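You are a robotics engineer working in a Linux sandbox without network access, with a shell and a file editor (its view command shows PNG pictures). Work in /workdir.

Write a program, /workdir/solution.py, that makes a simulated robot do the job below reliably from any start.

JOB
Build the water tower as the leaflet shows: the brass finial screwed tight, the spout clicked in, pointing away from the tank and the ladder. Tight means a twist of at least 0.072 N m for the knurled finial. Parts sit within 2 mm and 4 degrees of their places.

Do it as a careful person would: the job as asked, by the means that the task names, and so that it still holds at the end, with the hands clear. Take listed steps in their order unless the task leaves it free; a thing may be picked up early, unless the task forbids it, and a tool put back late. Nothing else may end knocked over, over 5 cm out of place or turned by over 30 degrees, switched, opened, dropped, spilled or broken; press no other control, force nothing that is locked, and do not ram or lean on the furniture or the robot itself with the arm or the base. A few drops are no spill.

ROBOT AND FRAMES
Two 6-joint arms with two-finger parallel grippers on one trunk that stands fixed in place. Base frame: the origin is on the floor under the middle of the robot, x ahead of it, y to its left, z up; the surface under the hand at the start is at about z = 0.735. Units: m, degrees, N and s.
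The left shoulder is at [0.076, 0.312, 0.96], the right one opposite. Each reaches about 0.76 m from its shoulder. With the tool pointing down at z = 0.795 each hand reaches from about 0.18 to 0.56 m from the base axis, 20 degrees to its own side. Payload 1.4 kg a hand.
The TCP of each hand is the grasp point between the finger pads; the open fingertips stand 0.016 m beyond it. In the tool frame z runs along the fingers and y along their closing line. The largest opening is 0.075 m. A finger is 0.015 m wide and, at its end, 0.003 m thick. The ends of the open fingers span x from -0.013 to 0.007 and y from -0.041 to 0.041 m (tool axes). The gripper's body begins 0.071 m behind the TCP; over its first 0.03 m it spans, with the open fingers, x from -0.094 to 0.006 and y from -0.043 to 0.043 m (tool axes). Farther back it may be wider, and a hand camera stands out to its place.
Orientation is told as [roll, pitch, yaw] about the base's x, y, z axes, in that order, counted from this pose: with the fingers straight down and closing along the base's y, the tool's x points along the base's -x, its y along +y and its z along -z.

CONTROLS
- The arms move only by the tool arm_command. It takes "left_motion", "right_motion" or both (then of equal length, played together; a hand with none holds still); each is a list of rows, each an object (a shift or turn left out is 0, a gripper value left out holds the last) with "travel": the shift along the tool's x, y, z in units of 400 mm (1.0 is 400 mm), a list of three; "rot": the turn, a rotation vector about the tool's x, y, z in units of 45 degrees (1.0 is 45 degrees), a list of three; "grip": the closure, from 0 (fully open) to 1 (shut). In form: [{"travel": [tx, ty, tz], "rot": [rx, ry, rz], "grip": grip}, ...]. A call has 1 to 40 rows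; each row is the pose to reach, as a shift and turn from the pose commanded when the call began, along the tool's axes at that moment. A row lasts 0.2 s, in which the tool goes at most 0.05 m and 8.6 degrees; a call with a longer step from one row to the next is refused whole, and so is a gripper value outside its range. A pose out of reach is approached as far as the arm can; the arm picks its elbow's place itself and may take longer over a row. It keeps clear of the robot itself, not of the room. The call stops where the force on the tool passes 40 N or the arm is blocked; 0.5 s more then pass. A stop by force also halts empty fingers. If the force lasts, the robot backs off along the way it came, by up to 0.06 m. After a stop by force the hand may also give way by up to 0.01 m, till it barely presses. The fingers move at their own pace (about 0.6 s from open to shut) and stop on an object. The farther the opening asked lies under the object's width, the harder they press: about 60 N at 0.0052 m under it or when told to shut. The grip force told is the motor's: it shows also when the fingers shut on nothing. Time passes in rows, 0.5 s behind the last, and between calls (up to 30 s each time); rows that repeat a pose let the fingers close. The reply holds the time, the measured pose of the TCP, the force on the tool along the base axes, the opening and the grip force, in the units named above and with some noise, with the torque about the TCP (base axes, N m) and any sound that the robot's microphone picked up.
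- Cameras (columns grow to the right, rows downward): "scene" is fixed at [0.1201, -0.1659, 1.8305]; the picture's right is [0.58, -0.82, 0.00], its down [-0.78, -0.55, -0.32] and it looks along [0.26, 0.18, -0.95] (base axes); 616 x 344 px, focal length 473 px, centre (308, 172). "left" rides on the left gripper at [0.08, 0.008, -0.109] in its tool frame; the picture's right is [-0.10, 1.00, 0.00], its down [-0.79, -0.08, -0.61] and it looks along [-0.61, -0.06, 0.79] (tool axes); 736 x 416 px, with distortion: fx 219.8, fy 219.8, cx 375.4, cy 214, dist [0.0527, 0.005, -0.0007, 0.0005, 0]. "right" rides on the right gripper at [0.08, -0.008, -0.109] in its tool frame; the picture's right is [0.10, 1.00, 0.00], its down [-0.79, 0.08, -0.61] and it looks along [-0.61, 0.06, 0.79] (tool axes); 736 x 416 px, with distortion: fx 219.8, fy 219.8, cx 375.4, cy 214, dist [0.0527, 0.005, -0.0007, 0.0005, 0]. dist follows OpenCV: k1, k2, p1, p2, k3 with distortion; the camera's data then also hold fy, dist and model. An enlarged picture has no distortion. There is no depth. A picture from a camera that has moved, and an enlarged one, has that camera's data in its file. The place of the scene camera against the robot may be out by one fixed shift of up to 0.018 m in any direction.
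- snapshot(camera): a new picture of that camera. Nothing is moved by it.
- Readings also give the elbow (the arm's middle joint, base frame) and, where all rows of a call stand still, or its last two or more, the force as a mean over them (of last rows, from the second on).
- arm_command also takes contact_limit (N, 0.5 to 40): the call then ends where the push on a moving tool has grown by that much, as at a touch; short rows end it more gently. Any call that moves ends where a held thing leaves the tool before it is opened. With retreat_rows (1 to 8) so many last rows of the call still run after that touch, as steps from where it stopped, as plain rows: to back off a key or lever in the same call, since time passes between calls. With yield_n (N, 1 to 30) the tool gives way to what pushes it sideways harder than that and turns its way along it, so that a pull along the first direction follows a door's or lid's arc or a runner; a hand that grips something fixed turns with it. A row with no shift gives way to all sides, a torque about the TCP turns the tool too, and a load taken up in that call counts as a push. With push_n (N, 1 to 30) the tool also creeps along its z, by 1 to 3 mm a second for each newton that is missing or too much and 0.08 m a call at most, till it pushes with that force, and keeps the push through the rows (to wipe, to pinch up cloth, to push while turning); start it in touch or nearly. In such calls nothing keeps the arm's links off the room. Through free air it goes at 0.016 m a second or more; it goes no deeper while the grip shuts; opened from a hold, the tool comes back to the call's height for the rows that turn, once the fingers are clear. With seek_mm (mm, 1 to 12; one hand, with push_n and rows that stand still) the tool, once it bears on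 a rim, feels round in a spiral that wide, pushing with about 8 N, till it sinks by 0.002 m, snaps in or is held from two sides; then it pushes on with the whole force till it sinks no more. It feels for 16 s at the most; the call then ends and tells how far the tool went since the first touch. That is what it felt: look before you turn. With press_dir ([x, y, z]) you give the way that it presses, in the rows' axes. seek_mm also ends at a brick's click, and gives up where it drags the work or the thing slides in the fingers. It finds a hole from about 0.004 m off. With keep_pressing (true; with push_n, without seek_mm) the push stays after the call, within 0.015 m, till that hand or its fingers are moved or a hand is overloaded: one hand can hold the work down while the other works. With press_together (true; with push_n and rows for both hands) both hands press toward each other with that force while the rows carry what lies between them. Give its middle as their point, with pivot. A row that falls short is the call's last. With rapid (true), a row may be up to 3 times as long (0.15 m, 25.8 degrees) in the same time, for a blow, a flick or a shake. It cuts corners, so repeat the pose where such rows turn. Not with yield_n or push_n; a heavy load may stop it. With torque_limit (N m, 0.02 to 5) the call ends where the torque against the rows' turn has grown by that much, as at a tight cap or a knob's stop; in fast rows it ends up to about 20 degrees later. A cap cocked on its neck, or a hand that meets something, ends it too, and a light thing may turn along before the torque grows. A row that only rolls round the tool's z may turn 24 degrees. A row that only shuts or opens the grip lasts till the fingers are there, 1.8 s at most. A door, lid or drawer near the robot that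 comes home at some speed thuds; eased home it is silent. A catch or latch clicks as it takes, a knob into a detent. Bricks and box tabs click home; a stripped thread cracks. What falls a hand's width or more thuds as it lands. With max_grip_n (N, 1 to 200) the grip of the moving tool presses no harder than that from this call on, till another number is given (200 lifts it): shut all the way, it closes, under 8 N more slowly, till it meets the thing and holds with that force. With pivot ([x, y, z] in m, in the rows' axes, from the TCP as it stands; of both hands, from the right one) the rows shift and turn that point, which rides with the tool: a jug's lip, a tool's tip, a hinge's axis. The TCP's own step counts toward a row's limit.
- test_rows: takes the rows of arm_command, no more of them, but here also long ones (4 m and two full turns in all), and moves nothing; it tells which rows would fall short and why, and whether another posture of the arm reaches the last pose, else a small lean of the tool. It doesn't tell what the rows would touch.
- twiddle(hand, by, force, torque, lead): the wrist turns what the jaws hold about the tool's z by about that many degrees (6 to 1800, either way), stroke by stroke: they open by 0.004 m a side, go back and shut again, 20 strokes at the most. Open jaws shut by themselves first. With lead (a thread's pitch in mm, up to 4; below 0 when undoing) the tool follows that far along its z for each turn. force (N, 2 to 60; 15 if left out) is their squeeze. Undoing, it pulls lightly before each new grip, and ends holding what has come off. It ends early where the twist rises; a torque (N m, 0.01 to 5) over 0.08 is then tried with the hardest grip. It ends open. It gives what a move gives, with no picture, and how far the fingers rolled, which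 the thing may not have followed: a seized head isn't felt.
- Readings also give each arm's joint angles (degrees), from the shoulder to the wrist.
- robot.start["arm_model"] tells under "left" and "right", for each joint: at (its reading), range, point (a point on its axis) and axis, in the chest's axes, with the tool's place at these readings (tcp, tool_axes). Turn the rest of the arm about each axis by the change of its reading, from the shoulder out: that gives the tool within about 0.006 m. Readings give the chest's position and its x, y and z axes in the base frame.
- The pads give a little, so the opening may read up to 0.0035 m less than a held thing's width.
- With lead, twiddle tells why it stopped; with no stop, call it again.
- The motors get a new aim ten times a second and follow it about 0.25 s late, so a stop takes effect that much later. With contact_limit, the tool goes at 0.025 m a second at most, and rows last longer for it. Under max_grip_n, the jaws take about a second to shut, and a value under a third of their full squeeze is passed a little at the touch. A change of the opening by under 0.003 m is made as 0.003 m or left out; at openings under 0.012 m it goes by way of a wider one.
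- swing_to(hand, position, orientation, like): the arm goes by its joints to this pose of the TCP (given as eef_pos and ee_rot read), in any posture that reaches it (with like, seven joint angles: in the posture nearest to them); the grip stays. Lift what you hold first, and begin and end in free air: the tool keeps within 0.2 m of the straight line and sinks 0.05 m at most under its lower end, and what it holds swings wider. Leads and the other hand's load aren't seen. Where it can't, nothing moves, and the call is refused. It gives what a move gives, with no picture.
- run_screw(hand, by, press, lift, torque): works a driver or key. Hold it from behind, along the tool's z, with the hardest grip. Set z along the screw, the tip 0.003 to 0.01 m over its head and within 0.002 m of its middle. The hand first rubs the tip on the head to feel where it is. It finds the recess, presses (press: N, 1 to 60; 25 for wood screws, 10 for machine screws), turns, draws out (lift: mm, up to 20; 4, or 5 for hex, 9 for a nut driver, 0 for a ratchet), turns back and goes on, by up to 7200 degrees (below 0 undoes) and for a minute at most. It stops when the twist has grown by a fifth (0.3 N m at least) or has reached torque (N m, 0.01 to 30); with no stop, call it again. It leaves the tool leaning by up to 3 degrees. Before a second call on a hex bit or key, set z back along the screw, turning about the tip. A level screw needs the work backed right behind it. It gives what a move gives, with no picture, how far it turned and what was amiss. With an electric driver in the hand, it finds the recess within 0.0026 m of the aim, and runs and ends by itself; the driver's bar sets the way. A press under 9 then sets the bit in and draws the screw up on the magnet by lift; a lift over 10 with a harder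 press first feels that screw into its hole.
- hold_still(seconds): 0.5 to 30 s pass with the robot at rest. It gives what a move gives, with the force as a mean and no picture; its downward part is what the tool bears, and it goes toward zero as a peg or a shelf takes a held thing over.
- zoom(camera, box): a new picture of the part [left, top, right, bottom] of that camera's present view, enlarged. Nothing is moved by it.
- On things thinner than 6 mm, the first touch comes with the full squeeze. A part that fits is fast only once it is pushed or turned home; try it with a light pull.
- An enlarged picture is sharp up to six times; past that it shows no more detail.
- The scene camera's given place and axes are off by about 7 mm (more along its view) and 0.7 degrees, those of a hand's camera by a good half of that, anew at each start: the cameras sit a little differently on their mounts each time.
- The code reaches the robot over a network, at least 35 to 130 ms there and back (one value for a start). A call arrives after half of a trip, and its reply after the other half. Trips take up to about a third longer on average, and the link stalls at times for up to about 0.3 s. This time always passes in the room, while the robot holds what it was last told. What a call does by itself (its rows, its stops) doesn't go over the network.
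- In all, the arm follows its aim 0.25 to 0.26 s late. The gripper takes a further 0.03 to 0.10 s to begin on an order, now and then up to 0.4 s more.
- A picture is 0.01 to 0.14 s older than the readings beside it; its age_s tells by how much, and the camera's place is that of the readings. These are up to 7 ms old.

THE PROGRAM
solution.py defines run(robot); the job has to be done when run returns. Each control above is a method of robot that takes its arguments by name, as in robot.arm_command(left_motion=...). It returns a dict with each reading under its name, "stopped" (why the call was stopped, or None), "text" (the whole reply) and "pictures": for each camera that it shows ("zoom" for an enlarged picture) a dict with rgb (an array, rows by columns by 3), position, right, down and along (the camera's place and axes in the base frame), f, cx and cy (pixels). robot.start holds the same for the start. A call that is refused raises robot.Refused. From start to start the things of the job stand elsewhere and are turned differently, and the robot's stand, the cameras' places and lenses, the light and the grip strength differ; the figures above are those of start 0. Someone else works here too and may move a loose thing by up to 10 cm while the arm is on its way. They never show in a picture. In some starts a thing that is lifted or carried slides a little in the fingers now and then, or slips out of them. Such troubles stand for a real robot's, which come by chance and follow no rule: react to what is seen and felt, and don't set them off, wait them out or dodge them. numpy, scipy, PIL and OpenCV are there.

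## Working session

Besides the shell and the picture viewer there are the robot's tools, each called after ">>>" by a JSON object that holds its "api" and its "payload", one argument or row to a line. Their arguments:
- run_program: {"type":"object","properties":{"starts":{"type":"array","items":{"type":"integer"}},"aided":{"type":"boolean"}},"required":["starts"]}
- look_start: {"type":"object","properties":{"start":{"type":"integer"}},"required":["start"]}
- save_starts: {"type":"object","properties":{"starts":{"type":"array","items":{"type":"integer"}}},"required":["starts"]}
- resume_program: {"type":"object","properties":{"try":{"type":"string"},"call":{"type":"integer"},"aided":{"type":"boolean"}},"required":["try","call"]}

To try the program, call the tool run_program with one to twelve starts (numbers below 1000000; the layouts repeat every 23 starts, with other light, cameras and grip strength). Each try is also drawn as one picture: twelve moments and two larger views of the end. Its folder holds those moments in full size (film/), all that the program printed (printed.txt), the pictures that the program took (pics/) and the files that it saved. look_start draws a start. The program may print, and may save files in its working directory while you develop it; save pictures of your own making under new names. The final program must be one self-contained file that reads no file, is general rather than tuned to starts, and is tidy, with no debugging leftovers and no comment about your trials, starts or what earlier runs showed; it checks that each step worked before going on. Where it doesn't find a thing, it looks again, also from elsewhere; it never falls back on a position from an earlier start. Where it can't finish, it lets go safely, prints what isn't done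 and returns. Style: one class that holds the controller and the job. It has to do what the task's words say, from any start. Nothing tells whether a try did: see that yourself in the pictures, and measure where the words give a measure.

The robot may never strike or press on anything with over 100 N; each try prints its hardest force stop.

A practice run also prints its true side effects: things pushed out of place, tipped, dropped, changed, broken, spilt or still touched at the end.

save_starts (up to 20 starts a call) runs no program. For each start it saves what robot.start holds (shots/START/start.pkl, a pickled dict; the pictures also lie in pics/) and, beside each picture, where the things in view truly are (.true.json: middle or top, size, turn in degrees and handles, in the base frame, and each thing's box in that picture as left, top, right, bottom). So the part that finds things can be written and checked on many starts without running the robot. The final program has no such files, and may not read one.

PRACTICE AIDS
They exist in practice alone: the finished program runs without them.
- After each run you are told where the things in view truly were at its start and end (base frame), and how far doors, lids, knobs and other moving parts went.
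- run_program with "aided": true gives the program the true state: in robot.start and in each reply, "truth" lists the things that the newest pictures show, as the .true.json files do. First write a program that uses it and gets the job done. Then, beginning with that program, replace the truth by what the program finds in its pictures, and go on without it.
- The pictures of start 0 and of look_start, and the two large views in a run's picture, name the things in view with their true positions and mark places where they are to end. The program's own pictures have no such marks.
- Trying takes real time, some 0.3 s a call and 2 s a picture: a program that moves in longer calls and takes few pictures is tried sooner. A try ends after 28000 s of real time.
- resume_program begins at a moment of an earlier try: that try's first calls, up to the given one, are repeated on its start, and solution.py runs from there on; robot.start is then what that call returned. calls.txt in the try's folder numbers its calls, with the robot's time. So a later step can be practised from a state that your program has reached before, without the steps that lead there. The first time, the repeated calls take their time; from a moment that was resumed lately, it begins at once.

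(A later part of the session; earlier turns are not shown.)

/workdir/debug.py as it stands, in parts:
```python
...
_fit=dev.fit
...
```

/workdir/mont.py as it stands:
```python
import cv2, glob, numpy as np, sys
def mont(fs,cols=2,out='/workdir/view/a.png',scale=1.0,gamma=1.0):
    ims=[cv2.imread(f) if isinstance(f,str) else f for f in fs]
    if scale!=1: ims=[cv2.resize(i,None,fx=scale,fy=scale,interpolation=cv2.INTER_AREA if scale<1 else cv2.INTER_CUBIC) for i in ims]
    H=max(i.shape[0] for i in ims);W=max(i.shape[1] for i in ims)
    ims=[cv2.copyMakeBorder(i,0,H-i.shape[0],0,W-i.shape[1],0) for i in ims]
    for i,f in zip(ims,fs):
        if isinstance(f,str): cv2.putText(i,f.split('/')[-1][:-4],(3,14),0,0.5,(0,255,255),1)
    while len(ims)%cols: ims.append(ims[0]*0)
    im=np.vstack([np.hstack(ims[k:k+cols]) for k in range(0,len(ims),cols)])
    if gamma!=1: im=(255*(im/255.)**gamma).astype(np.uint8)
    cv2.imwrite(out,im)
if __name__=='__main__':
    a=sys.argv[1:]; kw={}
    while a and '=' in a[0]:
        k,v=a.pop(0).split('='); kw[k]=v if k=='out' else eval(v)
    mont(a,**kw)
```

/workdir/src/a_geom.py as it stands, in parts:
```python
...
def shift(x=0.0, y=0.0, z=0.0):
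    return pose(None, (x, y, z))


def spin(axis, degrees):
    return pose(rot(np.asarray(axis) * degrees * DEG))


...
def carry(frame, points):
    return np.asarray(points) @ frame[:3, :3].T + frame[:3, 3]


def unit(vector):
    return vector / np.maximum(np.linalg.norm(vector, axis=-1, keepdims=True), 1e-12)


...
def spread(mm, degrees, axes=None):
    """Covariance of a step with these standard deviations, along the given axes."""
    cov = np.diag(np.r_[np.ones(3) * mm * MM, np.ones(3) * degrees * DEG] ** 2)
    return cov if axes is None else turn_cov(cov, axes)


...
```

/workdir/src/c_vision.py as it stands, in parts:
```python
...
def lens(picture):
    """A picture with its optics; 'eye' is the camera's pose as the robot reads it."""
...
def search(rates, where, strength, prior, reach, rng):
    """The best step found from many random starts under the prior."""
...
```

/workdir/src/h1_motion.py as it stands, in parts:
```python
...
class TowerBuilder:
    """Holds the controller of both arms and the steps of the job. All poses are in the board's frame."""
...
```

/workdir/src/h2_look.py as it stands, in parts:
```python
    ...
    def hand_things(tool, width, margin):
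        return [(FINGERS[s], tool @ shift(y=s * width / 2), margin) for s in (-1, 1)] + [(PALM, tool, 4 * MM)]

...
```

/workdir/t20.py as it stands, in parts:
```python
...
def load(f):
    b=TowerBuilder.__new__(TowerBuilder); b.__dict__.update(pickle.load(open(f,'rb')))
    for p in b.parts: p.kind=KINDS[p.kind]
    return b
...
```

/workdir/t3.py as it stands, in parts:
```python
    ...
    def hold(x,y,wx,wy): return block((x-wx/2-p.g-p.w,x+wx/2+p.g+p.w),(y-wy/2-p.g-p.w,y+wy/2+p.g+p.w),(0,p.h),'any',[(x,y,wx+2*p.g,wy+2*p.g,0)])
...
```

View /workdir/view/a.png

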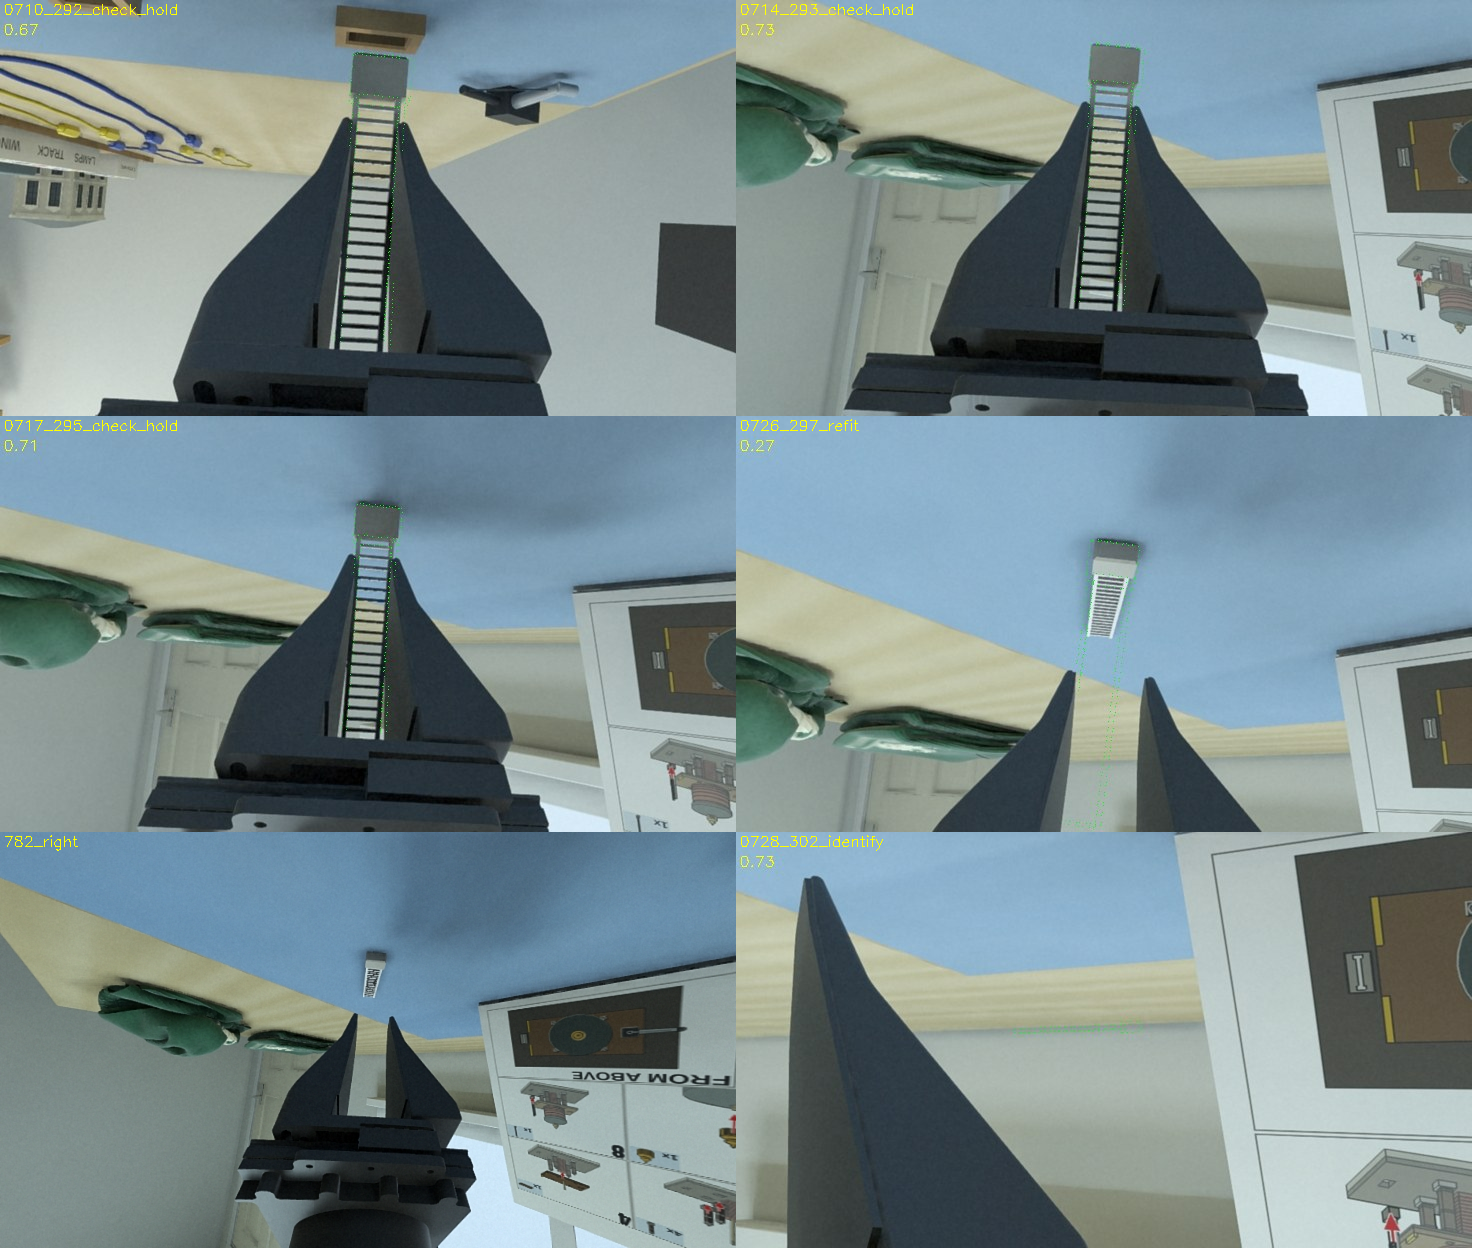

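```bash
cd /workdir && cat src/c_vision.py | sed -n 95,195p; cat > t46.py <<'E'
import re,sys,glob,numpy as np
for d in sorted(glob.glob('runs/029_*')+glob.glob('runs/024_*')):
    L=open(d+'/log.txt').read().split('\n'); part=None
    for i,l in enumerate(L):
        m=re.search(r'PLAN (\w+) (\w+) (\w+)',l)
        if m: part=m[1]
        m=re.match(r'\[(\d+)\]\s+fit check_hold ([\d.]+)/(\d+) \[(.*?)\]',l)
        if m:
            s=np.array(m[4].split(),float)
            if float(m[2])>=0.55 and (np.linalg.norm(s[:3])>2.5 or np.linalg.norm(s[3:])>4):
                prev=[x for x in L[:i] if ' lag ' in x][-1].split()[1]
                nxt=[x for x in L[i+1:i+4] if 'fit measure' in x]
                print(d[5:],m[1],part,prev,m[2],m[3],s,('| '+re.sub(r'\s+',' ',nxt[0].split('measure')[1].split('sd')[0])) if nxt else '')
E
python3 t46.py | cut -c1-170 | awk '{c[$1" "$3]++; if (c[$1" "$3]<=3) print}' | head -120
```

```text
    colours = (left + middle + right) / 3
    across = np.linalg.norm(colours[:, 2:] - colours[:, :-2], axis=2) / 2
    along = np.linalg.norm(left - right, axis=2)[:, 1:-1] / 3
    level = 0.012 * colours[:, 1:-1].sum(2) + 2.0
    before, here, after = across[:, 2:-4], across[:, 3:-3], across[:, 4:-2]
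    strength = here ** 2 / (here ** 2 + level[:, 3:-3] ** 2 + 9 * along[:, 3:-3] ** 2)
    strength *= (here > before) & (here >= after) & in_picture(view, line[:, 4:-4], 1)
    where = offsets[4:-4] + np.clip((after - before) / np.maximum(2 * (2 * here - before - after), 1e-6), -0.5, 0.5)
    best = np.argsort(-strength, axis=1)[:, :min(12, strength.shape[1])]
    return np.take_along_axis(where, best, 1), np.take_along_axis(strength, best, 1)


def settle(rates, where, strength, prior, start, widths):
    """Refines a step so that the points fall on picture edges; prior is (information, mean)."""
    step = start
    for width in widths:
        miss = where - (rates @ step)[:, None]
        likely = strength * np.exp(-0.5 * (miss / width) ** 2)
        share = likely / (likely.sum(1, keepdims=True) + 0.15)
        weight = share.sum(1) / max(width, 0.7) ** 2
        aim = (share * where).sum(1) / np.maximum(share.sum(1), 1e-9)
        info = rates.T @ (rates * weight[:, None])
        step = np.linalg.solve(info + prior[0], rates.T @ (weight * aim) + prior[0] @ prior[1])
    hit = (strength * np.exp(-0.5 * ((where - (rates @ step)[:, None]) / widths[-1]) ** 2)).max(1)
    off = step - prior[1]
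    return step, info, hit, np.log(hit + 0.15).sum() - 0.5 * off @ prior[0] @ off


def search(rates, where, strength, prior, reach, rng):
    """The best step found from many random starts under the prior."""
    grid = np.arange(-reach, reach + 1)
    width = max(1.5, reach / 12)
    table = np.log(0.15 + (strength[..., None] * np.exp(-0.5 * ((where[..., None] - grid) / width) ** 2)).max(1))
    rows = np.arange(len(rates))
    root = np.linalg.cholesky(np.linalg.inv(prior[0]))

    def scores(steps):
        index = np.clip(np.rint(steps @ rates.T).astype(int) + reach, 0, 2 * reach)
        off = steps - prior[1]
        return table[rows, index].sum(1) - 0.5 * ((off @ prior[0]) * off).sum(1)

    steps = prior[1] + rng.standard_normal((1500, 7)) * rng.uniform(0.2, 1.3, (1500, 1)) @ root.T
    for scale in (0.3, 0.12):
        steps = steps[np.argsort(-scores(steps))[:24]]
        steps = np.vstack([steps, np.repeat(steps, 40, 0) + scale * rng.standard_normal((960, 7)) @ root.T])
    steps = np.vstack([steps[np.argsort(-scores(steps))[:48:4]], prior[1]])
    widths = np.geomspace(1.5 * width, 1.0, 7)
    return max((settle(rates, where, strength, prior, s, widths) for s in steps), key=lambda r: r[3])[0]


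def fit_from(start, doubt, views, things, centre, cov, blockers, limit, rng):
    """One fit, searching first within 'doubt' of the step 'start'."""
    home = pose(None, centre)
    frame = nudge(home, start)
    known = block_diag(np.linalg.inv(cov), SWELLING ** -2)
    for stage in range(4):
        placed = [(body, frame @ inv(home) @ at) for body, at in things]
        seen = [(view, eye, outline(view, eye, placed, blockers, limit)) for view, eye in views]
        seen = [(view, edges, edge_rates(view, eye, edges, frame[:3, 3])) for view, eye, edges in seen if len(edges.points) > 3]
        if not seen:
            return SimpleNamespace(motion=np.eye(4), info=np.zeros((6, 6)), share=0.0, count=0, cov=cov,
                                   step=np.zeros(6), score=0.0)
        scatters = [2.5 * np.sqrt(((rates[:, :6] @ doubt) * rates[:, :6]).sum(1).max()) for _, _, rates in seen]
        if stage == 0:
            seen = [s for s, scatter in zip(seen, scatters) if scatter <= max(2 * FARTHEST, min(scatters))]
        reach = max(6, int(min(max(scatters), FARTHEST)) // 3 ** stage)
        rates = np.vstack([rates for _, _, rates in seen])
        where, strength = map(np.vstack, zip(*(edge_candidates(view, edges, reach) for view, edges, _ in seen)))
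        if stage == 0:
            step = search(rates, where, strength, (block_diag(np.linalg.inv(doubt), SWELLING ** -2), np.zeros(7)), reach, rng)
        else:
            step, info, hit, _ = settle(rates, where, strength, (known, np.r_[gap(frame, home), 0]), np.zeros(7),
                                        (3, 2.2, 1.6, 1.2, 1, 1) if stage == 1 else (1.3, 1, 0.8, 0.8, 0.8))
        frame = nudge(frame, step[:6])
    info *= min(1.0, 60 / max(hit.sum(), 1))
    info = info[:6, :6] - np.outer(info[6, :6], info[6, :6]) / (info[6, 6] + known[6, 6])
    step = gap(home, frame)
    return SimpleNamespace(motion=frame @ inv(home), info=info, share=float((hit > 0.25).mean()), count=len(hit),
                           cov=np.linalg.inv(info + known[:6, :6]), step=step,
                           score=hit.mean() - 0.05 * np.log1p(step @ known[:6, :6] @ step / 6))


def fit(views, things, centre, cov, blockers=(), limit=450, tries=10):
    """Finds the common step of the things about 'centre' that lays their edges on those in the pictures.

    views: (picture, camera pose) pairs; cov: covariance of the step beforehand. While the match is poor, the search
    begins anew, farther and farther out. Outlines may look a little swollen or shrunk, which is fitted too. Gives the
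    motion (a pose), the information that the pictures add, the share of edge points matched and their number.
    """
    rng = np.random.default_rng(0)
    best = fit_from(np.zeros(6), cov, views, things, centre, cov, blockers, limit, rng)
    for attempt in range(1, tries):
        if best.count < 25 or best.share > 0.88 - 0.02 * attempt and best.share > 0.7:
            break
        # Poor matches are searched for farther out; the others, also round the best one so far.
        wider = cov * (1 + attempt ** 2 / 6 * (best.share < 0.62))
        middle, doubt = (np.zeros(6), wider) if attempt % 2 else (best.step, wider / 3)
        start = middle + 0.6 * np.linalg.cholesky(doubt) @ rng.standard_normal(6)
        found = fit_from(start, doubt, views, things, centre, cov, blockers, limit, rng)
        best = found if found.score > best.score and found.count > 0.6 * best.count else best
    return best
024_start0 96 shaft pick 0.72 108 [ -6.9   3.   -3.6  -8.6 -19.    0. ] 
024_start0 100 shaft travel 0.79 130 [ 1.8 -5.4 -1.2 14.3  4.4  0.2] 
024_start0 129 shaft pick 0.86 132 [-4.6 -0.2 -0.5  0.2 -6.7  0. ] 
024_start11 183 leg pick 0.85 128 [ 0.3  0.   2.7  0.   0.3 -0. ] 
024_start16 60 shaft pick 0.90 136 [ 1.6 -2.  -0.6  2.5  2.   0. ] 
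024_start16 76 shaft trim 0.91 131 [-1.8  0.1 -2.   0.4 -4.7  0. ] |  0.94/136 [ 2.8 -0.2 1.9 -0. 4.7 0. ] 
024_start16 100 shaft lower 0.90 122 [-0.5  0.2 -2.1  0.2 -4.1  0.1] |  0.90/135 [ 0.7 -0.1 0.6 0. 3.8 -0. ] 
024_start16 834 ladder travel 0.68 313 [ 0.2 -3.4  1.3  0.3 -0.1  0.1] 
024_start22 83 shaft lower 0.84 137 [-2.5 -0.2 -0.1  0.6 -3.1  0. ] |  0.77/103 [ 2.2 -0. 0.7 -0. 5.1 0. ] 
024_start22 89 shaft trim 0.86 139 [-3.3 -0.1 -0.8  0.6 -5.9  0. ] |  0.77/110 [ 3.7 0.3 -0.5 0. 6. 0. ] 
024_start22 119 shaft lower 0.79 127 [-0.7  0.  -0.2  0.3 -4.8  0.1] |  0.84/103 [ 0.5 -0.3 0.5 -0. 4.9 -0. ] 
024_start22 176 leg has_sunk 0.80 84 [-0.1 -2.8  0.4  2.7 -0.1  0.1] 
024_start22 196 leg pick 0.79 143 [ 1.6  0.1  4.4 -0.   0.8  0.1] 
024_start22 753 ladder travel 0.66 311 [ 0.1 -4.4  1.1  0.2 -0.1  0.3] 
024_start3 113 shaft lower 0.90 126 [-2.1 -0.   0.   0.3 -7.3  0. ] |  0.83/110 [ 4.3 0.2 -0.5 -0. 7.5 0. ] 
024_start3 145 shaft lower 0.82 124 [-1.1 -0.  -0.1  0.4 -6.1  0.1] |  0.83/108 [ 1. -0. 0.2 -0. 6. -0.1] 
024_start3 537 tank pick 0.78 232 [-1.5  2.6  0.3 -0.2 -0.  -0.1] 
024_start3 614 roof trim 0.71 206 [-2.  -1.7  0.7  0.7 -2.  -0.1] |  0.84/154 [ 2.5 2. -1. -1.1 1.9 0. ] 
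024_start3 659 finial lower 0.85 113 [2.4 1.4 0.4 0.3 0.2 0. ] |  0.84/61 [-2.8 -2.9 0.4 -0.2 0.3 -0. ] 
024_start3 842 ladder lower 0.86 269 [ 1.4  0.1 -2.4 -0.1 -1.2 -0.4] |  0.78/319 [-3.4 -0. 2.2 0. 1.1 -0. ] 
024_start3 848 ladder trim 0.83 263 [ 2.3  0.1 -1.1 -0.1 -0.8 -0.5] |  0.76/319 [-2.6 -0. 1.2 -0. 0.5 0. ] 
024_start9 83 shaft lower 0.86 115 [-3.8  0.1  0.  -0.5 -8.7  0. ] |  0.98/100 [ 2.3 -0.2 -0.3 -0. 8.7 -0.1] 
024_start9 756 ladder pick 0.89 320 [-2.4  0.2  1.9  0.1  0.5 -0.1] 
024_start9 760 ladder travel 0.89 320 [-3.   0.2  1.8  0.1  0.1 -0. ] 
029_start24 78 shaft lower 0.90 119 [-1.3 -0.1 -0.1 -0.2  4.7  0.1] |  0.79/112 [ 2.4 -0.3 0.9 -0. -2.3 0. ] 
029_start24 84 shaft trim 0.83 122 [-0.9  0.1 -0.7  0.5 -4.7  0.1] |  0.81/108 [ 1.7 0.2 -0.1 0. 4.9 -0. ] 
029_start24 827 spout lower 0.77 267 [ 0.1  5.3  0.5 -0.9 -1.  -0.2] |  0.41/184 [-0.2 -1. -0.6 -0.1 0. -0. ] 
029_start24 910 spout lower 0.74 250 [ 0.1  0.4  0.7  3.9 -1.1  1.4] |  0.30/181 [-0.3 -0.4 -0.5 -1.2 -0. 0. ] 
029_start24 994 spout lower 0.62 291 [ 1.5  6.5  0.8  3.5 -0.5  0.6] |  0.20/184 [-0.2 -0.1 -0.4 0.2 0. 0. ] 
029_start27 82 shaft trim 0.83 124 [-2.7  0.  -0.4 -0.1 -7.4 -0. ] |  0.92/111 [ 3.8 -0. -0.2 -0. 7.6 0. ] 
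029_start27 113 shaft lower 0.84 122 [-2.7  0.1 -0.3  0.1 -0.6  0. ] |  0.84/106 [1. 0.2 0.3 0. 0.3 0. ] 
029_start27 692 ladder travel 0.63 293 [ 0.1 -3.2  0.5 -0.6 -0.1 -0. ] 
029_start27 706 ladder has_sunk 0.57 247 [ 0.1  0.5  2.6 -0.3 -0.2  0. ] 
029_start27 708 ladder lower 0.65 223 [-0.5  5.  10.3  7.3  0.1  0.2] |  0.55/260 [ 0.3 -4. 2. -8.6 -0. -0. ] 
029_start29 94 shaft lower 0.91 128 [-4.3  0.1 -0.3 -0.2 -7.9 -0. ] |  0.92/106 [ 3.5 -0. -0.1 0. 8.4 -0. ] 
029_start29 187 leg pick 0.86 155 [ 0.  -0.1  2.7  0.  -0.3  0.1] 
029_start29 718 spout pick 0.82 153 [ 2.8  1.4  1.1  0.1 -0.8  0.5] 
029_start29 754 spout travel 0.72 263 [ 0.2  4.6  0.4 -0.3 -0.7 -0.1] 
029_start29 801 spout trim 0.86 236 [-0.6 -3.3  0.5  2.7 -0.7 -1. ] |  0.53/205 [ 0.1 -2.8 -0.3 0.1 0. -0. ] 
029_start30 65 shaft travel 0.81 118 [-1.  -0.1  0.1 -0.1  4.4  0.1] 
029_start30 71 shaft lower 0.91 117 [-1.9 -0.1 -0.3  0.3 -9.9 -0.1] |  0.93/126 [ 5.2 -0.1 -0.5 -0. 8.6 0.1] 
029_start30 81 shaft trim 0.84 144 [-1.5  0.  -0.2  0.2 -4.   0. ] |  0.92/134 [1.5 0.1 0. 0. 3.9 0. ] 
029_start30 710 ladder pick 0.67 311 [  0.6 -14.9   3.8   6.7   0.4   0.3] 
029_start33 71 shaft lower 0.92 115 [-4.   0.2  0.2 -0.4 -7.5  0. ] |  0.94/110 [2.7 0.1 1.2 0. 8.1 0. ] 
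029_start33 77 shaft trim 0.85 124 [-2.3  0.1 -1.3 -0.6 -5.7  0. ] |  0.91/114 [ 2.5 0. 0.2 0. 5.6 -0. ] 
029_start33 249 leg trim 0.81 124 [-0.   0.8  0.9 -7.  -0.5  0.2] |  0.79/67 [-0.1 -0.2 -0.8 5.9 0. 0. ] 
029_start36 67 shaft lower 0.78 126 [-1.7  0.2 -0.4 -0.6 -4.6 -0.1] |  0.95/123 [ 1. -0.1 0. 0. 5. -0. ] 
029_start36 73 shaft trim 0.75 127 [-1.3  0.2 -0.2 -0.6 -5.6 -0.1] |  0.94/126 [ 1.7 -0.2 0.1 0. 5.7 -0. ] 
029_start36 176 leg trim 0.69 119 [ 0.  -0.3  1.2  7.8 -0.4 -0.2] |  0.85/110 [-0.2 0.1 -1.1 -7.1 0. -0. ] 
029_start36 209 leg trim 0.71 120 [-0.  -1.1  0.5  5.5 -0.3 -0.1] |  0.85/110 [-0.1 1.1 -0.5 -5.2 -0. -0. ] 
029_start36 236 leg trim 0.74 118 [ 0.1 -0.7  0.9  7.  -0.4 -0.2] |  0.86/110 [-0.2 0.7 -0.9 -6.6 -0. 0. ] 
029_start36 894 ladder pick 0.89 320 [-2.8  0.1  1.2  0.1  0.4  0.1] 
029_start36 898 ladder travel 0.92 320 [-3.3  0.1  0.3  0.1 -0.5  0.2] 
029_start36 905 ladder lower 0.90 320 [-3.9  0.1  0.9  0.1 -0.6  0.4] |  0.81/319 [ 2.9 -0.4 -1.4 -0. 0.9 -0. ] 
029_start37 57 shaft pick 0.86 133 [ 1.9 -3.2 -1.4  2.9  1.9 -0.1] 
029_start37 96 shaft lower 0.77 128 [-1.7 -0.1  0.1  0.3 -5.7  0. ] |  0.94/121 [ 0.8 -0. 0.1 0. 6.4 -0. ] 
029_start37 200 leg travel 0.81 145 [ 0.1  0.7  5.7 -1.6  0.   0.1] 
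029_start37 216 leg trim 0.80 128 [ 0.2 -0.4  0.6 -4.8 -0.2 -0.2] |  0.86/132 [-0.1 0.6 -0.5 4.9 0. -0. ] 
029_start37 736 ladder has_sunk 0.84 319 [ 3.3 -0.1 -1.7 -0.1 -0.4 -0.5] 
029_start37 785 spout travel 0.77 252 [ 0.2  3.3 -0.8 -2.5 -0.1 -0.1] 
029_start37 828 spout has_sunk 0.81 204 [ 0.4 -0.4  0.6  5.7 -0.4 -0.5] 
029_start37 857 spout lower 0.70 173 [0.1 2.9 0.6 0.1 0.2 0.2] |  0.77/137 [-0.1 -3. -0.7 0.6 0. 0. ] 
029_start38 84 shaft trim 0.76 129 [-1.2 -0.2 -0.2  0.3 -4.5  0. ] |  0.97/127 [ 1.3 0.2 -0.1 0. 4.6 0. ] 
029_start38 245 leg has_sunk 0.83 96 [-0.1 -2.8  0.2  1.6 -0.1  0.2] 
029_start38 820 ladder pick 0.92 281 [ 1.7  0.1 -2.1 -0.1 -0.6 -0.8] 
029_start40 312 leg pick 0.68 100 [ 0.1  1.9  2.7  2.5 -0.4 -0.2] 
029_start40 1119 ladder pick 0.85 320 [-3.2  0.4  1.1  0.  -0.  -0.3] 
029_start40 1145 ladder has_sunk 0.89 320 [-2.4  0.3  1.5  0.1  0.2 -0.1] 
029_start40 1206 spout travel 0.79 219 [ 0.1  2.7  0.2  1.  -0.1 -0. ] 
```

```bash
cd /workdir/runs; awk -F'[][]' '$2>=192 && $2<=208' 029_start37/log.txt | cut -c1-150; python3 /workdir/mont.py cols=2 029_start37/fits/019[4-7]*check* 029_start37/fits/0200*check* 024_start22/fits/0196*check* 024_start0/fits/0096*check*
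```

```text
[192]   fit look 0.93/325 [ 2.4 -1.5 -0.2  0.1 -0.1 -0.2] sd [0.2 0.3 0.1 0.  0.1 0.1]
[192]   fit refit 0.84/167 [-0.1 -0.   0.2  0.   0.1 -0. ] sd [0.4 0.  0.1 0.1 0.3 0.5]
[193] trim r n2 lag [ 0.7 -0.4  2.9 -0.2 -0.3 -0.7] F [ 1.2  3.  -0.1] w28.0 tcp [ 18.9 200.4  54.2]
[194] set_jaws r n4 lag [-0.  -0.1  1.7 -0.2 -0.1 -0.2] F [-4.  -7.1  0.4] w7.6 tcp [ 18.2 200.6  53. ]
[195] pick r n4 lag [ 0.9  1.2 -1.4 -0.2 -0.1 -0.3] F [-2.  -2.5 -1.4] w7.6 part (25.3,202.0,11.6;t0.7,y0.3)
[196]   fit look 0.92/377 [-0.4  0.7  0.6  0.1 -0.2 -0.1] sd [0.2 0.3 0.2 0.  0.1 0.1]
[196]   fit check_hold 0.50/141 [ 4.9  0.2 -6.4 -0.1  8.   0.1] sd [0.4 0.1 0.1 0.1 0.6 0.3]
[197] pick r n5 lag [ 2.5  2.5 -0.6 -0.2  0.3  0.1] F [ 4.4  6.9 -0.8] w7.6 part (9.2,203.0,42.8;t1.0,y0.7)
[197] PLAN leg right put az90/t60 (21.0,-23.0,8.0;t0.0,y0.0) w8 0.1s
[198] travel r n23 lag [ 0.2  0.3  1.  -0.7  0.3 -0.4] F [ 2.   0.6 -0.3] w7.6 part (20.9,-41.0,54.2;t0.8,y89.6)
[200]   fit look 0.84/836 [ 0.2 -2.4  1.4 -0.1 -0.4 -0.3] sd [0.2 0.3 0.2 0.  0.1 0.1]
[200]   fit check_hold 0.81/145 [ 0.1  0.7  5.7 -1.6  0.   0.1] sd [0.1 0.3 0.1 0.6 0.1 0.3]
[200] PLAN leg right put az90/t62 (21.0,-23.0,8.0;t0.0,y0.0) w8 0.1s
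[201] travel r n7 lag [ 0.1  0.5  0.5 -0.2 -0.4 -0.2] F [1.7 0.9 0.2] w7.6 part (21.4,-40.7,53.4;t0.5,y89.8)
[203]   fit look 0.83/821 [-0.  -1.2  0.6  0.1 -0.1 -0.2] sd [0.2 0.3 0.2 0.  0.1 0.1]
[203]   fit check_hold 0.86/145 [-0.  -0.1  0.   0.2 -0.1  0.1] sd [0.1 0.3 0.1 0.6 0.1 0.3]
[204] set_jaws l n1 lag [ 0.2 -0.6 -1.  -0.2 -0.2 -0.1] F [1.5 0.5 1.3] w75.0 tcp [-216.9  492.3  257.9]
[205] travel l n24 lag [-0.5  0.1  1.8  0.   0.5 -0.2] F [1.  1.  1.4] w75.0 tcp [-149.6  -31.6  146.7]
[206]   fit look 0.84/429 [-0.2 -1.   0.4  0.   0.2 -0. ] sd [0.4 0.5 0.6 0.  0.1 0.1]
[207]   fit register 0.84/450 [-0.6 -1.2  0.3 -0.  -0.1  0.3] sd [0.4 0.5 0.5 0.1 0.1 0.2]
[208] set_down r n5 lag [-0.1  0.4  3.7  0.3 -0.5  0.2] F [-1.7 -1.1  1.7] w7.6 part (21.4,-22.3,26.7;t0.6,y90.3)
```

View /workdir/view/a.png

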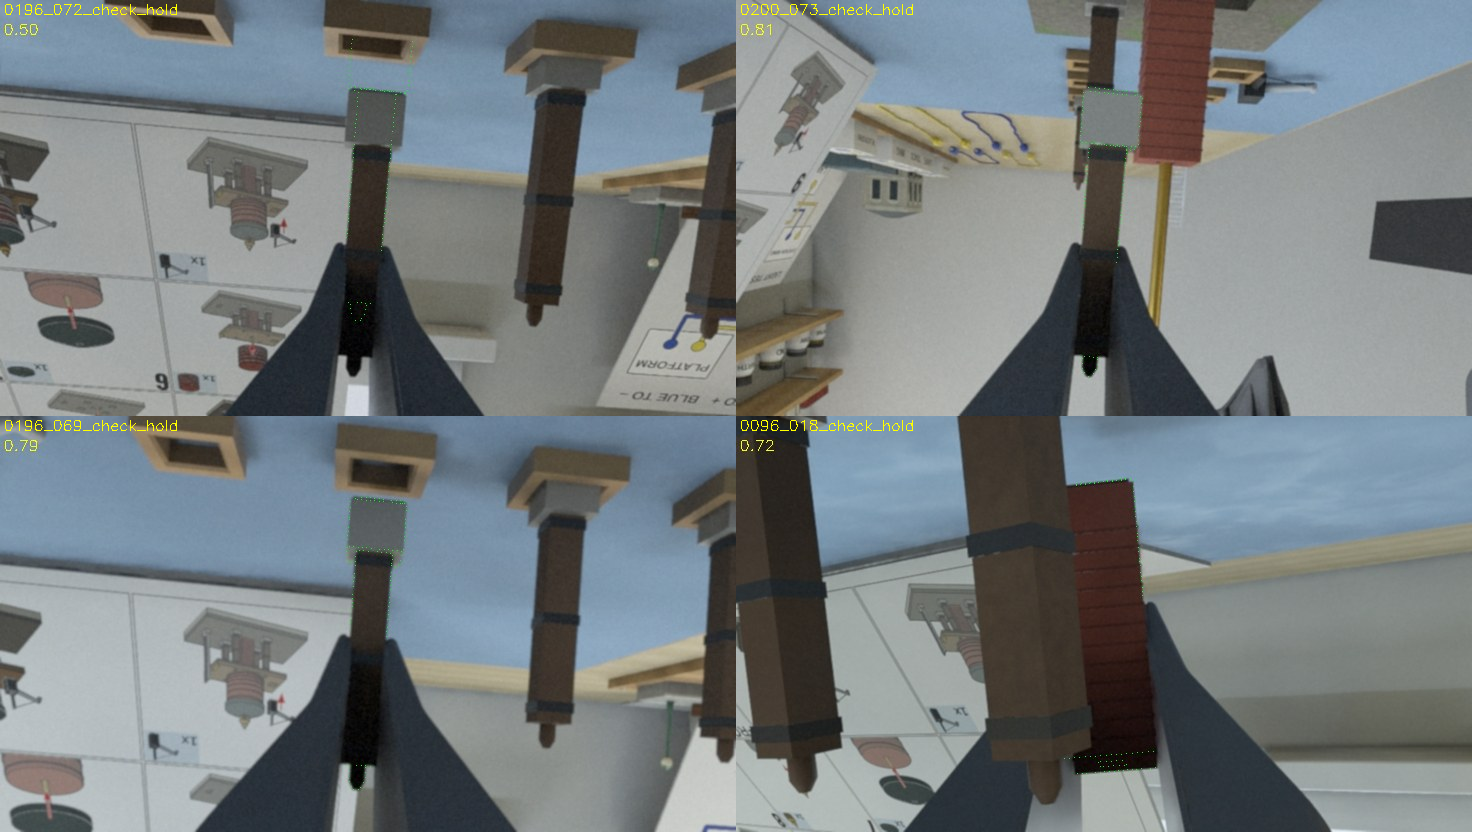

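```bash
cd /workdir && sed -n 1,60p src/c_vision.py; sed -n 700,712p runs/029_start27/calls.txt | cut -c1-200; ls runs/029_start27/pics | sed -n 1,12p; cat runs/029_start27/pics/$(ls runs/029_start27/pics | grep zoom.json | tail -1); df -h /workdir | tail -1; du -sh runs
```

```text
# ---------------------------------------------------------------- pictures

SWELLING = 0.5
FARTHEST = 60


def lens(picture):
    """A picture with its optics; 'eye' is the camera's pose as the robot reads it."""
    dist = picture.get("dist")
    axes = square_up(np.c_[picture["right"], picture["down"], picture["along"]])
    return SimpleNamespace(image=cv2.GaussianBlur(picture["rgb"].astype(np.float32), (0, 0), 0.6),
                           size=np.array(picture["rgb"].shape[1::-1]), eye=pose(axes, picture["position"]),
                           f=np.array([picture["f"], picture.get("fy", picture["f"])]),
                           centre=np.array([picture["cx"], picture["cy"]]) - 0.5,
                           dist=np.zeros(5) if dist is None else np.array(dist, float))


def project(view, points):
    """Pixels of points given in the camera's frame."""
    flat = points[..., :2] / np.maximum(points[..., 2:], 1e-4)
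    if view.dist.any():
        k1, k2, p1, p2, k3 = view.dist
        x, y = flat[..., 0], flat[..., 1]
        r2 = x * x + y * y
        gain = 1 + r2 * (k1 + r2 * (k2 + r2 * k3))
        flat = np.stack([x * gain + 2 * p1 * x * y + p2 * (r2 + 2 * x * x),
                         y * gain + p1 * (r2 + 2 * y * y) + 2 * p2 * x * y], -1)
    return flat * view.f + view.centre


def sight(view, pixels):
    """Directions of pixels in the camera's frame."""
    pixels = np.atleast_2d(pixels).astype(float)
    rays = np.c_[(pixels - view.centre) / view.f, np.ones(len(pixels))]
    for _ in range(25 if view.dist.any() else 0):
        rays[:, :2] += 0.6 * (pixels - project(view, rays)) / view.f
    return rays


def in_picture(view, pixels, border=0):
    return ((pixels >= border) & (pixels <= view.size - 1 - border)).all(-1)


def sample(image, pixels):
    grid = pixels.astype(np.float32)
    return cv2.remap(image, grid[..., 0], grid[..., 1], cv2.INTER_LINEAR, borderMode=cv2.BORDER_REPLICATE)


def outline(view, eye, things, blockers, limit=500, spacing=3.0):
    """Visible edge points of the things, each a (shape, pose), seen by a camera at 'eye'."""
    back = inv(eye)
    found = []
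    for body, frame in things:
        toward = carry(inv(frame), eye[:3, 3]) - body.points
        toward = unit(toward)
        one, other = (toward * body.one).sum(1), (toward * body.other).sum(1)
        rim = (one > 0) != (other > 0)
        keep = np.flatnonzero(rim | (body.crease & (np.minimum(one, other) > 0.05)))
        points = carry(frame, body.points[keep])
        local = carry(back, points)
700 1245.4 s arm_command
701 1246.2 s arm_command
702 1247.0 s arm_command
703 1247.8 s arm_command
704 1254.3 s arm_command
705 1255.1 s arm_command
706 1255.2 s zoom
707 1256.6 s arm_command
708 1256.7 s zoom
709 1257.9 s zoom
710 1259.8 s arm_command
711 1260.7 s arm_command
712 1261.5 s arm_command
000_left.json
000_left.png
000_right.json
000_right.png
000_scene.json
000_scene.png
006_zoom.json
006_zoom.png
007_right.json
007_right.png
008_right.json
008_right.png
{"position": [0.4362, -0.218, 0.8715], "right": [0.9934, 0.1144, 0.0124], "down": [0.0664, -0.6578, 0.7502], "along": [0.094, -0.7444, -0.6611], "f": 479.0, "cx": 365.4, "cy": 86.0, "age_s": 0.044}/dev/vda        252G   11G   71G  14% /
9.2G	runs
```

```bash
cd /workdir && cat > t47.py <<'E'
from t42 import *
import re
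from PIL import Image
def pictures(d):
    calls=[l.split() for l in open(d+'/calls.txt') if l[0].isdigit()]
    ns=[int(c[0]) for c in calls if c[3] in('zoom','snapshot')]
    fs=sorted((f for f in glob.glob(d+'/pics/*.json') if '/000_' not in f and 'true' not in f),key=lambda f:int(os.path.basename(f).split('_')[0]))
    assert len(ns)==len(fs),(d,len(ns),len(fs))
    return dict(zip(ns,fs))
def pic(f):
    p=json.load(open(f)); p['rgb']=np.array(Image.open(f[:-4]+'png').convert('RGB')); return lens(p)
def cases(d):
    P=pictures(d); S=sorted(glob.glob(d+'/states/*.pkl')); N=[int(os.path.basename(f)[:4]) for f in S]
    L=open(d+'/log.txt').read().split('\n'); out=[]
    for f,a,e in zip(S,N,N[1:]):
        b=pickle.load(open(f,'rb')); hs=[h for h in b['hands'].values() if h.part]
        if not hs: continue
        h=hs[0]; k=0
        for l in L:
            m=re.match(r'\[(\d+)\]\s+fit check_hold',l)
            if m and a<int(m[1])<=e and k<5:
                k+=1; out.append(SimpleNamespace(d=d,n=int(m[1]),f=P[int(m[1])],name=h.part.kind,hold=h.hold,mount=h.mount,width=h.width))
    return out
def tiers(c,hold,view):
    K=KINDS[c.name]; mid=carry(hold,K.body.middle); s=unit((mid-c.mount[:3,3])*(1,0,1)); ax=np.c_[np.cross(EY,s),EY,s]
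    bl=TowerBuilder.hand_things(np.eye(4),c.width,1*MM); R=[]
    for cov,tries in((spread((0.3,0.4,0.2),(0.3,0.3,0.3),ax),1),(spread((3,0.4,0.2),(0.3,0.3,0.3),ax),4),(spread((3,0.4,3),(0.3,6,0.3),ax),8)):
        f=dev._fit([(view,c.mount)],[(K.body,hold)],np.zeros(3),cov,bl,320,tries); f.local=np.r_[ax.T@((f.motion@hold)[:3,3]-hold[:3,3])/MM,f.step[4]/DEG][[0,2,3]]
        R.append(f)
    return R,ax
dev._fit=debug._fit
if __name__=='__main__':
    rng=np.random.default_rng(0); out=[]
    for d in sorted(glob.glob('runs/029_*'))[int(sys.argv[1])::2]:
        for c in cases(d):
            v=pic(c.f); R,ax=tiers(c,c.hold,v)
            row=[c.d,c.n,c.name,[(f.share,f.score,f.count,f.local) for f in R]]
            for M in (shift(*(ax[:,0]*rng.choice([-1,1])*4*MM)),spin(EY,rng.choice([-1,1])*12)):
                row.append([(f.share,f.score,f.count,f.local) for f in tiers(c,M@c.hold,v)[0]])
            out.append(row)
    pickle.dump(out,open(f'tiers{sys.argv[1]}.pkl','wb'))
E
time (python3 t47.py 0 & python3 t47.py 1; wait); cat > t48.py <<'E'
import pickle,numpy as np
np.set_printoptions(precision=2,suppress=True,linewidth=170)
D=pickle.load(open('tiers0.pkl','rb'))+pickle.load(open('tiers1.pkl','rb'))
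for name in dict.fromkeys(r[2] for r in D):
    R=[r for r in D if r[2]==name]; print(name,len(R))
    for k,t in((3,'none'),(4,'4mm'),(5,'12deg')):
        S=np.array([[x[0] for x in r[k]] for r in R])
        q=lambda a:np.percentile(a,[5,25,50,75,95,100])
        print('  ',t.ljust(6),'H0',np.percentile(S[:,0],[5,50]),'H1-H0',q(S[:,1]-S[:,0]),'H2-max',q(S[:,2]-S[:,:2].max(1)))
E
python3 t48.py
```

```text
shaft 51
   none   H0 [0.72 0.84] H1-H0 [-0.02  0.    0.    0.    0.01  0.02] H2-max [-0.05 -0.01  0.01  0.03  0.09  0.16]
   4mm    H0 [0.44 0.5 ] H1-H0 [0.11 0.29 0.35 0.39 0.44 0.5 ] H2-max [-0.07 -0.01  0.    0.03  0.1   0.19]
   12deg  H0 [0.47 0.64] H1-H0 [-0.04  0.    0.03  0.13  0.18  0.2 ] H2-max [0.03 0.1  0.17 0.23 0.29 0.49]
leg 190
   none   H0 [0.57 0.76] H1-H0 [-0.01  0.    0.    0.01  0.02  0.43] H2-max [-0.03 -0.01  0.01  0.02  0.06  0.1 ]
   4mm    H0 [0.21 0.39] H1-H0 [0.19 0.32 0.38 0.44 0.52 0.64] H2-max [-0.03 -0.01  0.01  0.02  0.06  0.09]
   12deg  H0 [0.35 0.48] H1-H0 [-0.03  0.01  0.07  0.14  0.21  0.33] H2-max [0.05 0.13 0.18 0.24 0.28 0.36]
deck 50
   none   H0 [0.88 0.93] H1-H0 [-0.01  0.    0.    0.    0.01  0.02] H2-max [-0.01 -0.01 -0.    0.    0.01  0.02]
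   4mm    H0 [0.26 0.37] H1-H0 [0.44 0.5  0.56 0.62 0.68 0.71] H2-max [-0.02 -0.01 -0.    0.01  0.02  0.03]
   12deg  H0 [0.19 0.26] H1-H0 [0.   0.07 0.12 0.15 0.18 0.29] H2-max [0.45 0.52 0.56 0.59 0.62 0.68]
tank 26
   none   H0 [0.8  0.87] H1-H0 [-0.01 -0.    0.    0.    0.01  0.01] H2-max [-0.1  -0.02 -0.01  0.    0.02  0.02]
   4mm    H0 [0.26 0.44] H1-H0 [0.36 0.4  0.44 0.47 0.57 0.59] H2-max [-0.09 -0.02 -0.01  0.01  0.02  0.12]
   12deg  H0 [0.26 0.37] H1-H0 [-0.02 -0.01  0.01  0.07  0.15  0.19] H2-max [0.28 0.36 0.42 0.54 0.6  0.62]
roof 22
   none   H0 [0.32 0.72] H1-H0 [-0.    0.    0.    0.    0.37  0.49] H2-max [-0.01 -0.    0.    0.01  0.02  0.02]
   4mm    H0 [0.06 0.12] H1-H0 [0.43 0.57 0.63 0.66 0.69 0.81] H2-max [-0.01 -0.    0.    0.01  0.02  0.04]
   12deg  H0 [0.08 0.14] H1-H0 [0.08 0.1  0.17 0.21 0.25 0.25] H2-max [0.35 0.39 0.44 0.49 0.63 0.64]
finial 64
   none   H0 [0.67 0.83] H1-H0 [-0.01  0.    0.    0.01  0.01  0.68] H2-max [-0.04 -0.02 -0.01  0.01  0.03  0.03]
   4mm    H0 [0.09 0.18] H1-H0 [0.56 0.6  0.64 0.68 0.75 0.84] H2-max [-0.03 -0.02 -0.    0.01  0.03  0.04]
   12deg  H0 [0.13 0.33] H1-H0 [-0.02 -0.    0.01  0.09  0.22  0.27] H2-max [0.32 0.43 0.45 0.49 0.54 0.56]
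ladder 56
   none   H0 [0.58 0.78] H1-H0 [-0.01 -0.    0.    0.01  0.04  0.06] H2-max [-0.02 -0.    0.    0.01  0.04  0.07]
   4mm    H0 [0.14 0.67] H1-H0 [-0.    0.04  0.09  0.12  0.66  0.76] H2-max [-0.02 -0.    0.    0.02  0.06  0.15]
   12deg  H0 [0.16 0.61] H1-H0 [-0.01  0.01  0.04  0.07  0.12  0.19] H2-max [-0.    0.06  0.1   0.17  0.54  0.76]
spout 91
   none   H0 [0.64 0.76] H1-H0 [-0.01  0.    0.    0.01  0.02  0.1 ] H2-max [-0.05 -0.01  0.    0.02  0.09  0.12]
   4mm    H0 [0.16 0.32] H1-H0 [0.16 0.34 0.45 0.53 0.6  0.66] H2-max [-0.03 -0.    0.01  0.02  0.09  0.16]
   12deg  H0 [0.24 0.38] H1-H0 [-0.01  0.05  0.17  0.23  0.34  0.41] H2-max [0.07 0.13 0.2  0.28 0.46 0.52]
real	7m35.864s
user	14m57.642s
sys	0m2.603s
```

```bash
cd /workdir && cat > t48.py <<'E'
import pickle,numpy as np
np.set_printoptions(precision=1,suppress=True,linewidth=170)
D=pickle.load(open('tiers0.pkl','rb'))+pickle.load(open('tiers1.pkl','rb'))
for name in dict.fromkeys(r[2] for r in D):
    R=[r for r in D if r[2]==name]
    print(name.ljust(7),*[f'H{k} {np.percentile(np.abs([r[3][k][3] for r in R]),50,axis=0)}{np.percentile(np.abs([r[3][k][3] for r in R]),95,axis=0)}' for k in range(3)])
for r in D:
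    s=[x[0] for x in r[3]]
    if max(s[1:])>s[0]+0.1: print(r[0][5:],r[1],r[2],np.array(s)*100,r[3][1][3],r[3][2][3])
E
python3 t48.py
```

```text
shaft   H0 [0.3 0.2 0.1][0.8 0.5 0.1] H1 [0.3 0.2 0. ][0.8 0.5 0.1] H2 [0.5 0.6 2.3][1.  2.3 6.1]
leg     H0 [0.2 0.2 0.1][1.  0.6 0.4] H1 [0.3 0.1 0.1][1.  0.5 0.4] H2 [0.2 0.6 0.6][1.  2.  2.6]
deck    H0 [0.2 0.2 0.1][0.9 0.4 0.4] H1 [0.2 0.2 0.1][0.9 0.4 0.4] H2 [0.2 0.2 0.1][0.9 0.5 0.4]
tank    H0 [0.3 0.2 0.1][1.2 0.6 1. ] H1 [0.3 0.2 0.1][1.2 0.6 0.9] H2 [0.3 0.9 0.1][0.7 1.8 0.5]
roof    H0 [0.2 0.1 0.1][0.6 0.6 1. ] H1 [0.2 0.1 0.1][2.  0.6 1.1] H2 [0.2 0.3 0.1][1.9 1.4 1.5]
finial  H0 [0.3 0.1 0.4][0.8 0.2 0.9] H1 [0.3 0.1 0.4][0.9 0.2 0.9] H2 [0.4 0.3 0.7][0.9 1.9 1.4]
ladder  H0 [0.2 0.2 0.1][1.2 1.1 0.7] H1 [0.3 0.2 0.1][2.  0.5 0.3] H2 [0.4 0.9 0.4][3.8 3.3 1.8]
spout   H0 [0.1 0.1 0.2][0.7 0.8 0.5] H1 [0.1 0.1 0.1][0.7 0.6 0.5] H2 [0.1 0.6 0.3][0.8 4.4 3.1]
029_start24 833 spout [71.2 71.5 81.8] [-0.  -0.1 -0. ] [-0.2 -4.4 -0.9]
029_start24 1107 spout [58.6 59.5 70.5] [-0.   0.5 -0.3] [0.4 5.6 4. ]
029_start29 856 spout [58.7 59.2 70.8] [-0.2  0.1 -0.1] [-3.8 -1.4 -5.1]
029_start37 133 shaft [60.8 60.8 77.1] [0.1 0.2 0. ] [-1.7 -0.9 10.4]
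029_start37 200 leg [39.5 82.6 80.7] [-5.6  0.   0.2] [-5.6 -0.8  1.6]
029_start37 457 roof [22.5 72.  71.1] [ 2.1  0.1 -1.4] [ 2.  -0.  -1.5]
029_start37 463 roof [30.1 69.3 71. ] [ 2.2  0.  -1.1] [ 2.   0.1 -1.7]
029_start37 801 spout [72.9 77.4 83.1] [-0.  -0.5  0.3] [-0.1 -2.   0.8]
029_start37 806 spout [74.7 84.9 77.5] [-0.1 -0.5  0.2] [ 0.1 -1.4 -3.1]
029_start30 545 finial [18.8 86.3 86.8] [1.5 0.2 0.6] [1.6 1.4 0.6]
029_start30 551 finial [27.  84.7 87.4] [1.5 0.2 0.6] [1.6 1.6 0.7]
029_start30 556 finial [25.2 80.  82. ] [1.5 0.1 1.1] [1.6 1.6 1.3]
029_start36 102 shaft [59.7 59.7 75. ] [ 0.8  0.2 -0. ] [0.1 0.5 5.2]
029_start41 238 leg [73.2 74.8 84.1] [-0.5  0.3 -0.1] [-0.5  1.2 -1.6]
```

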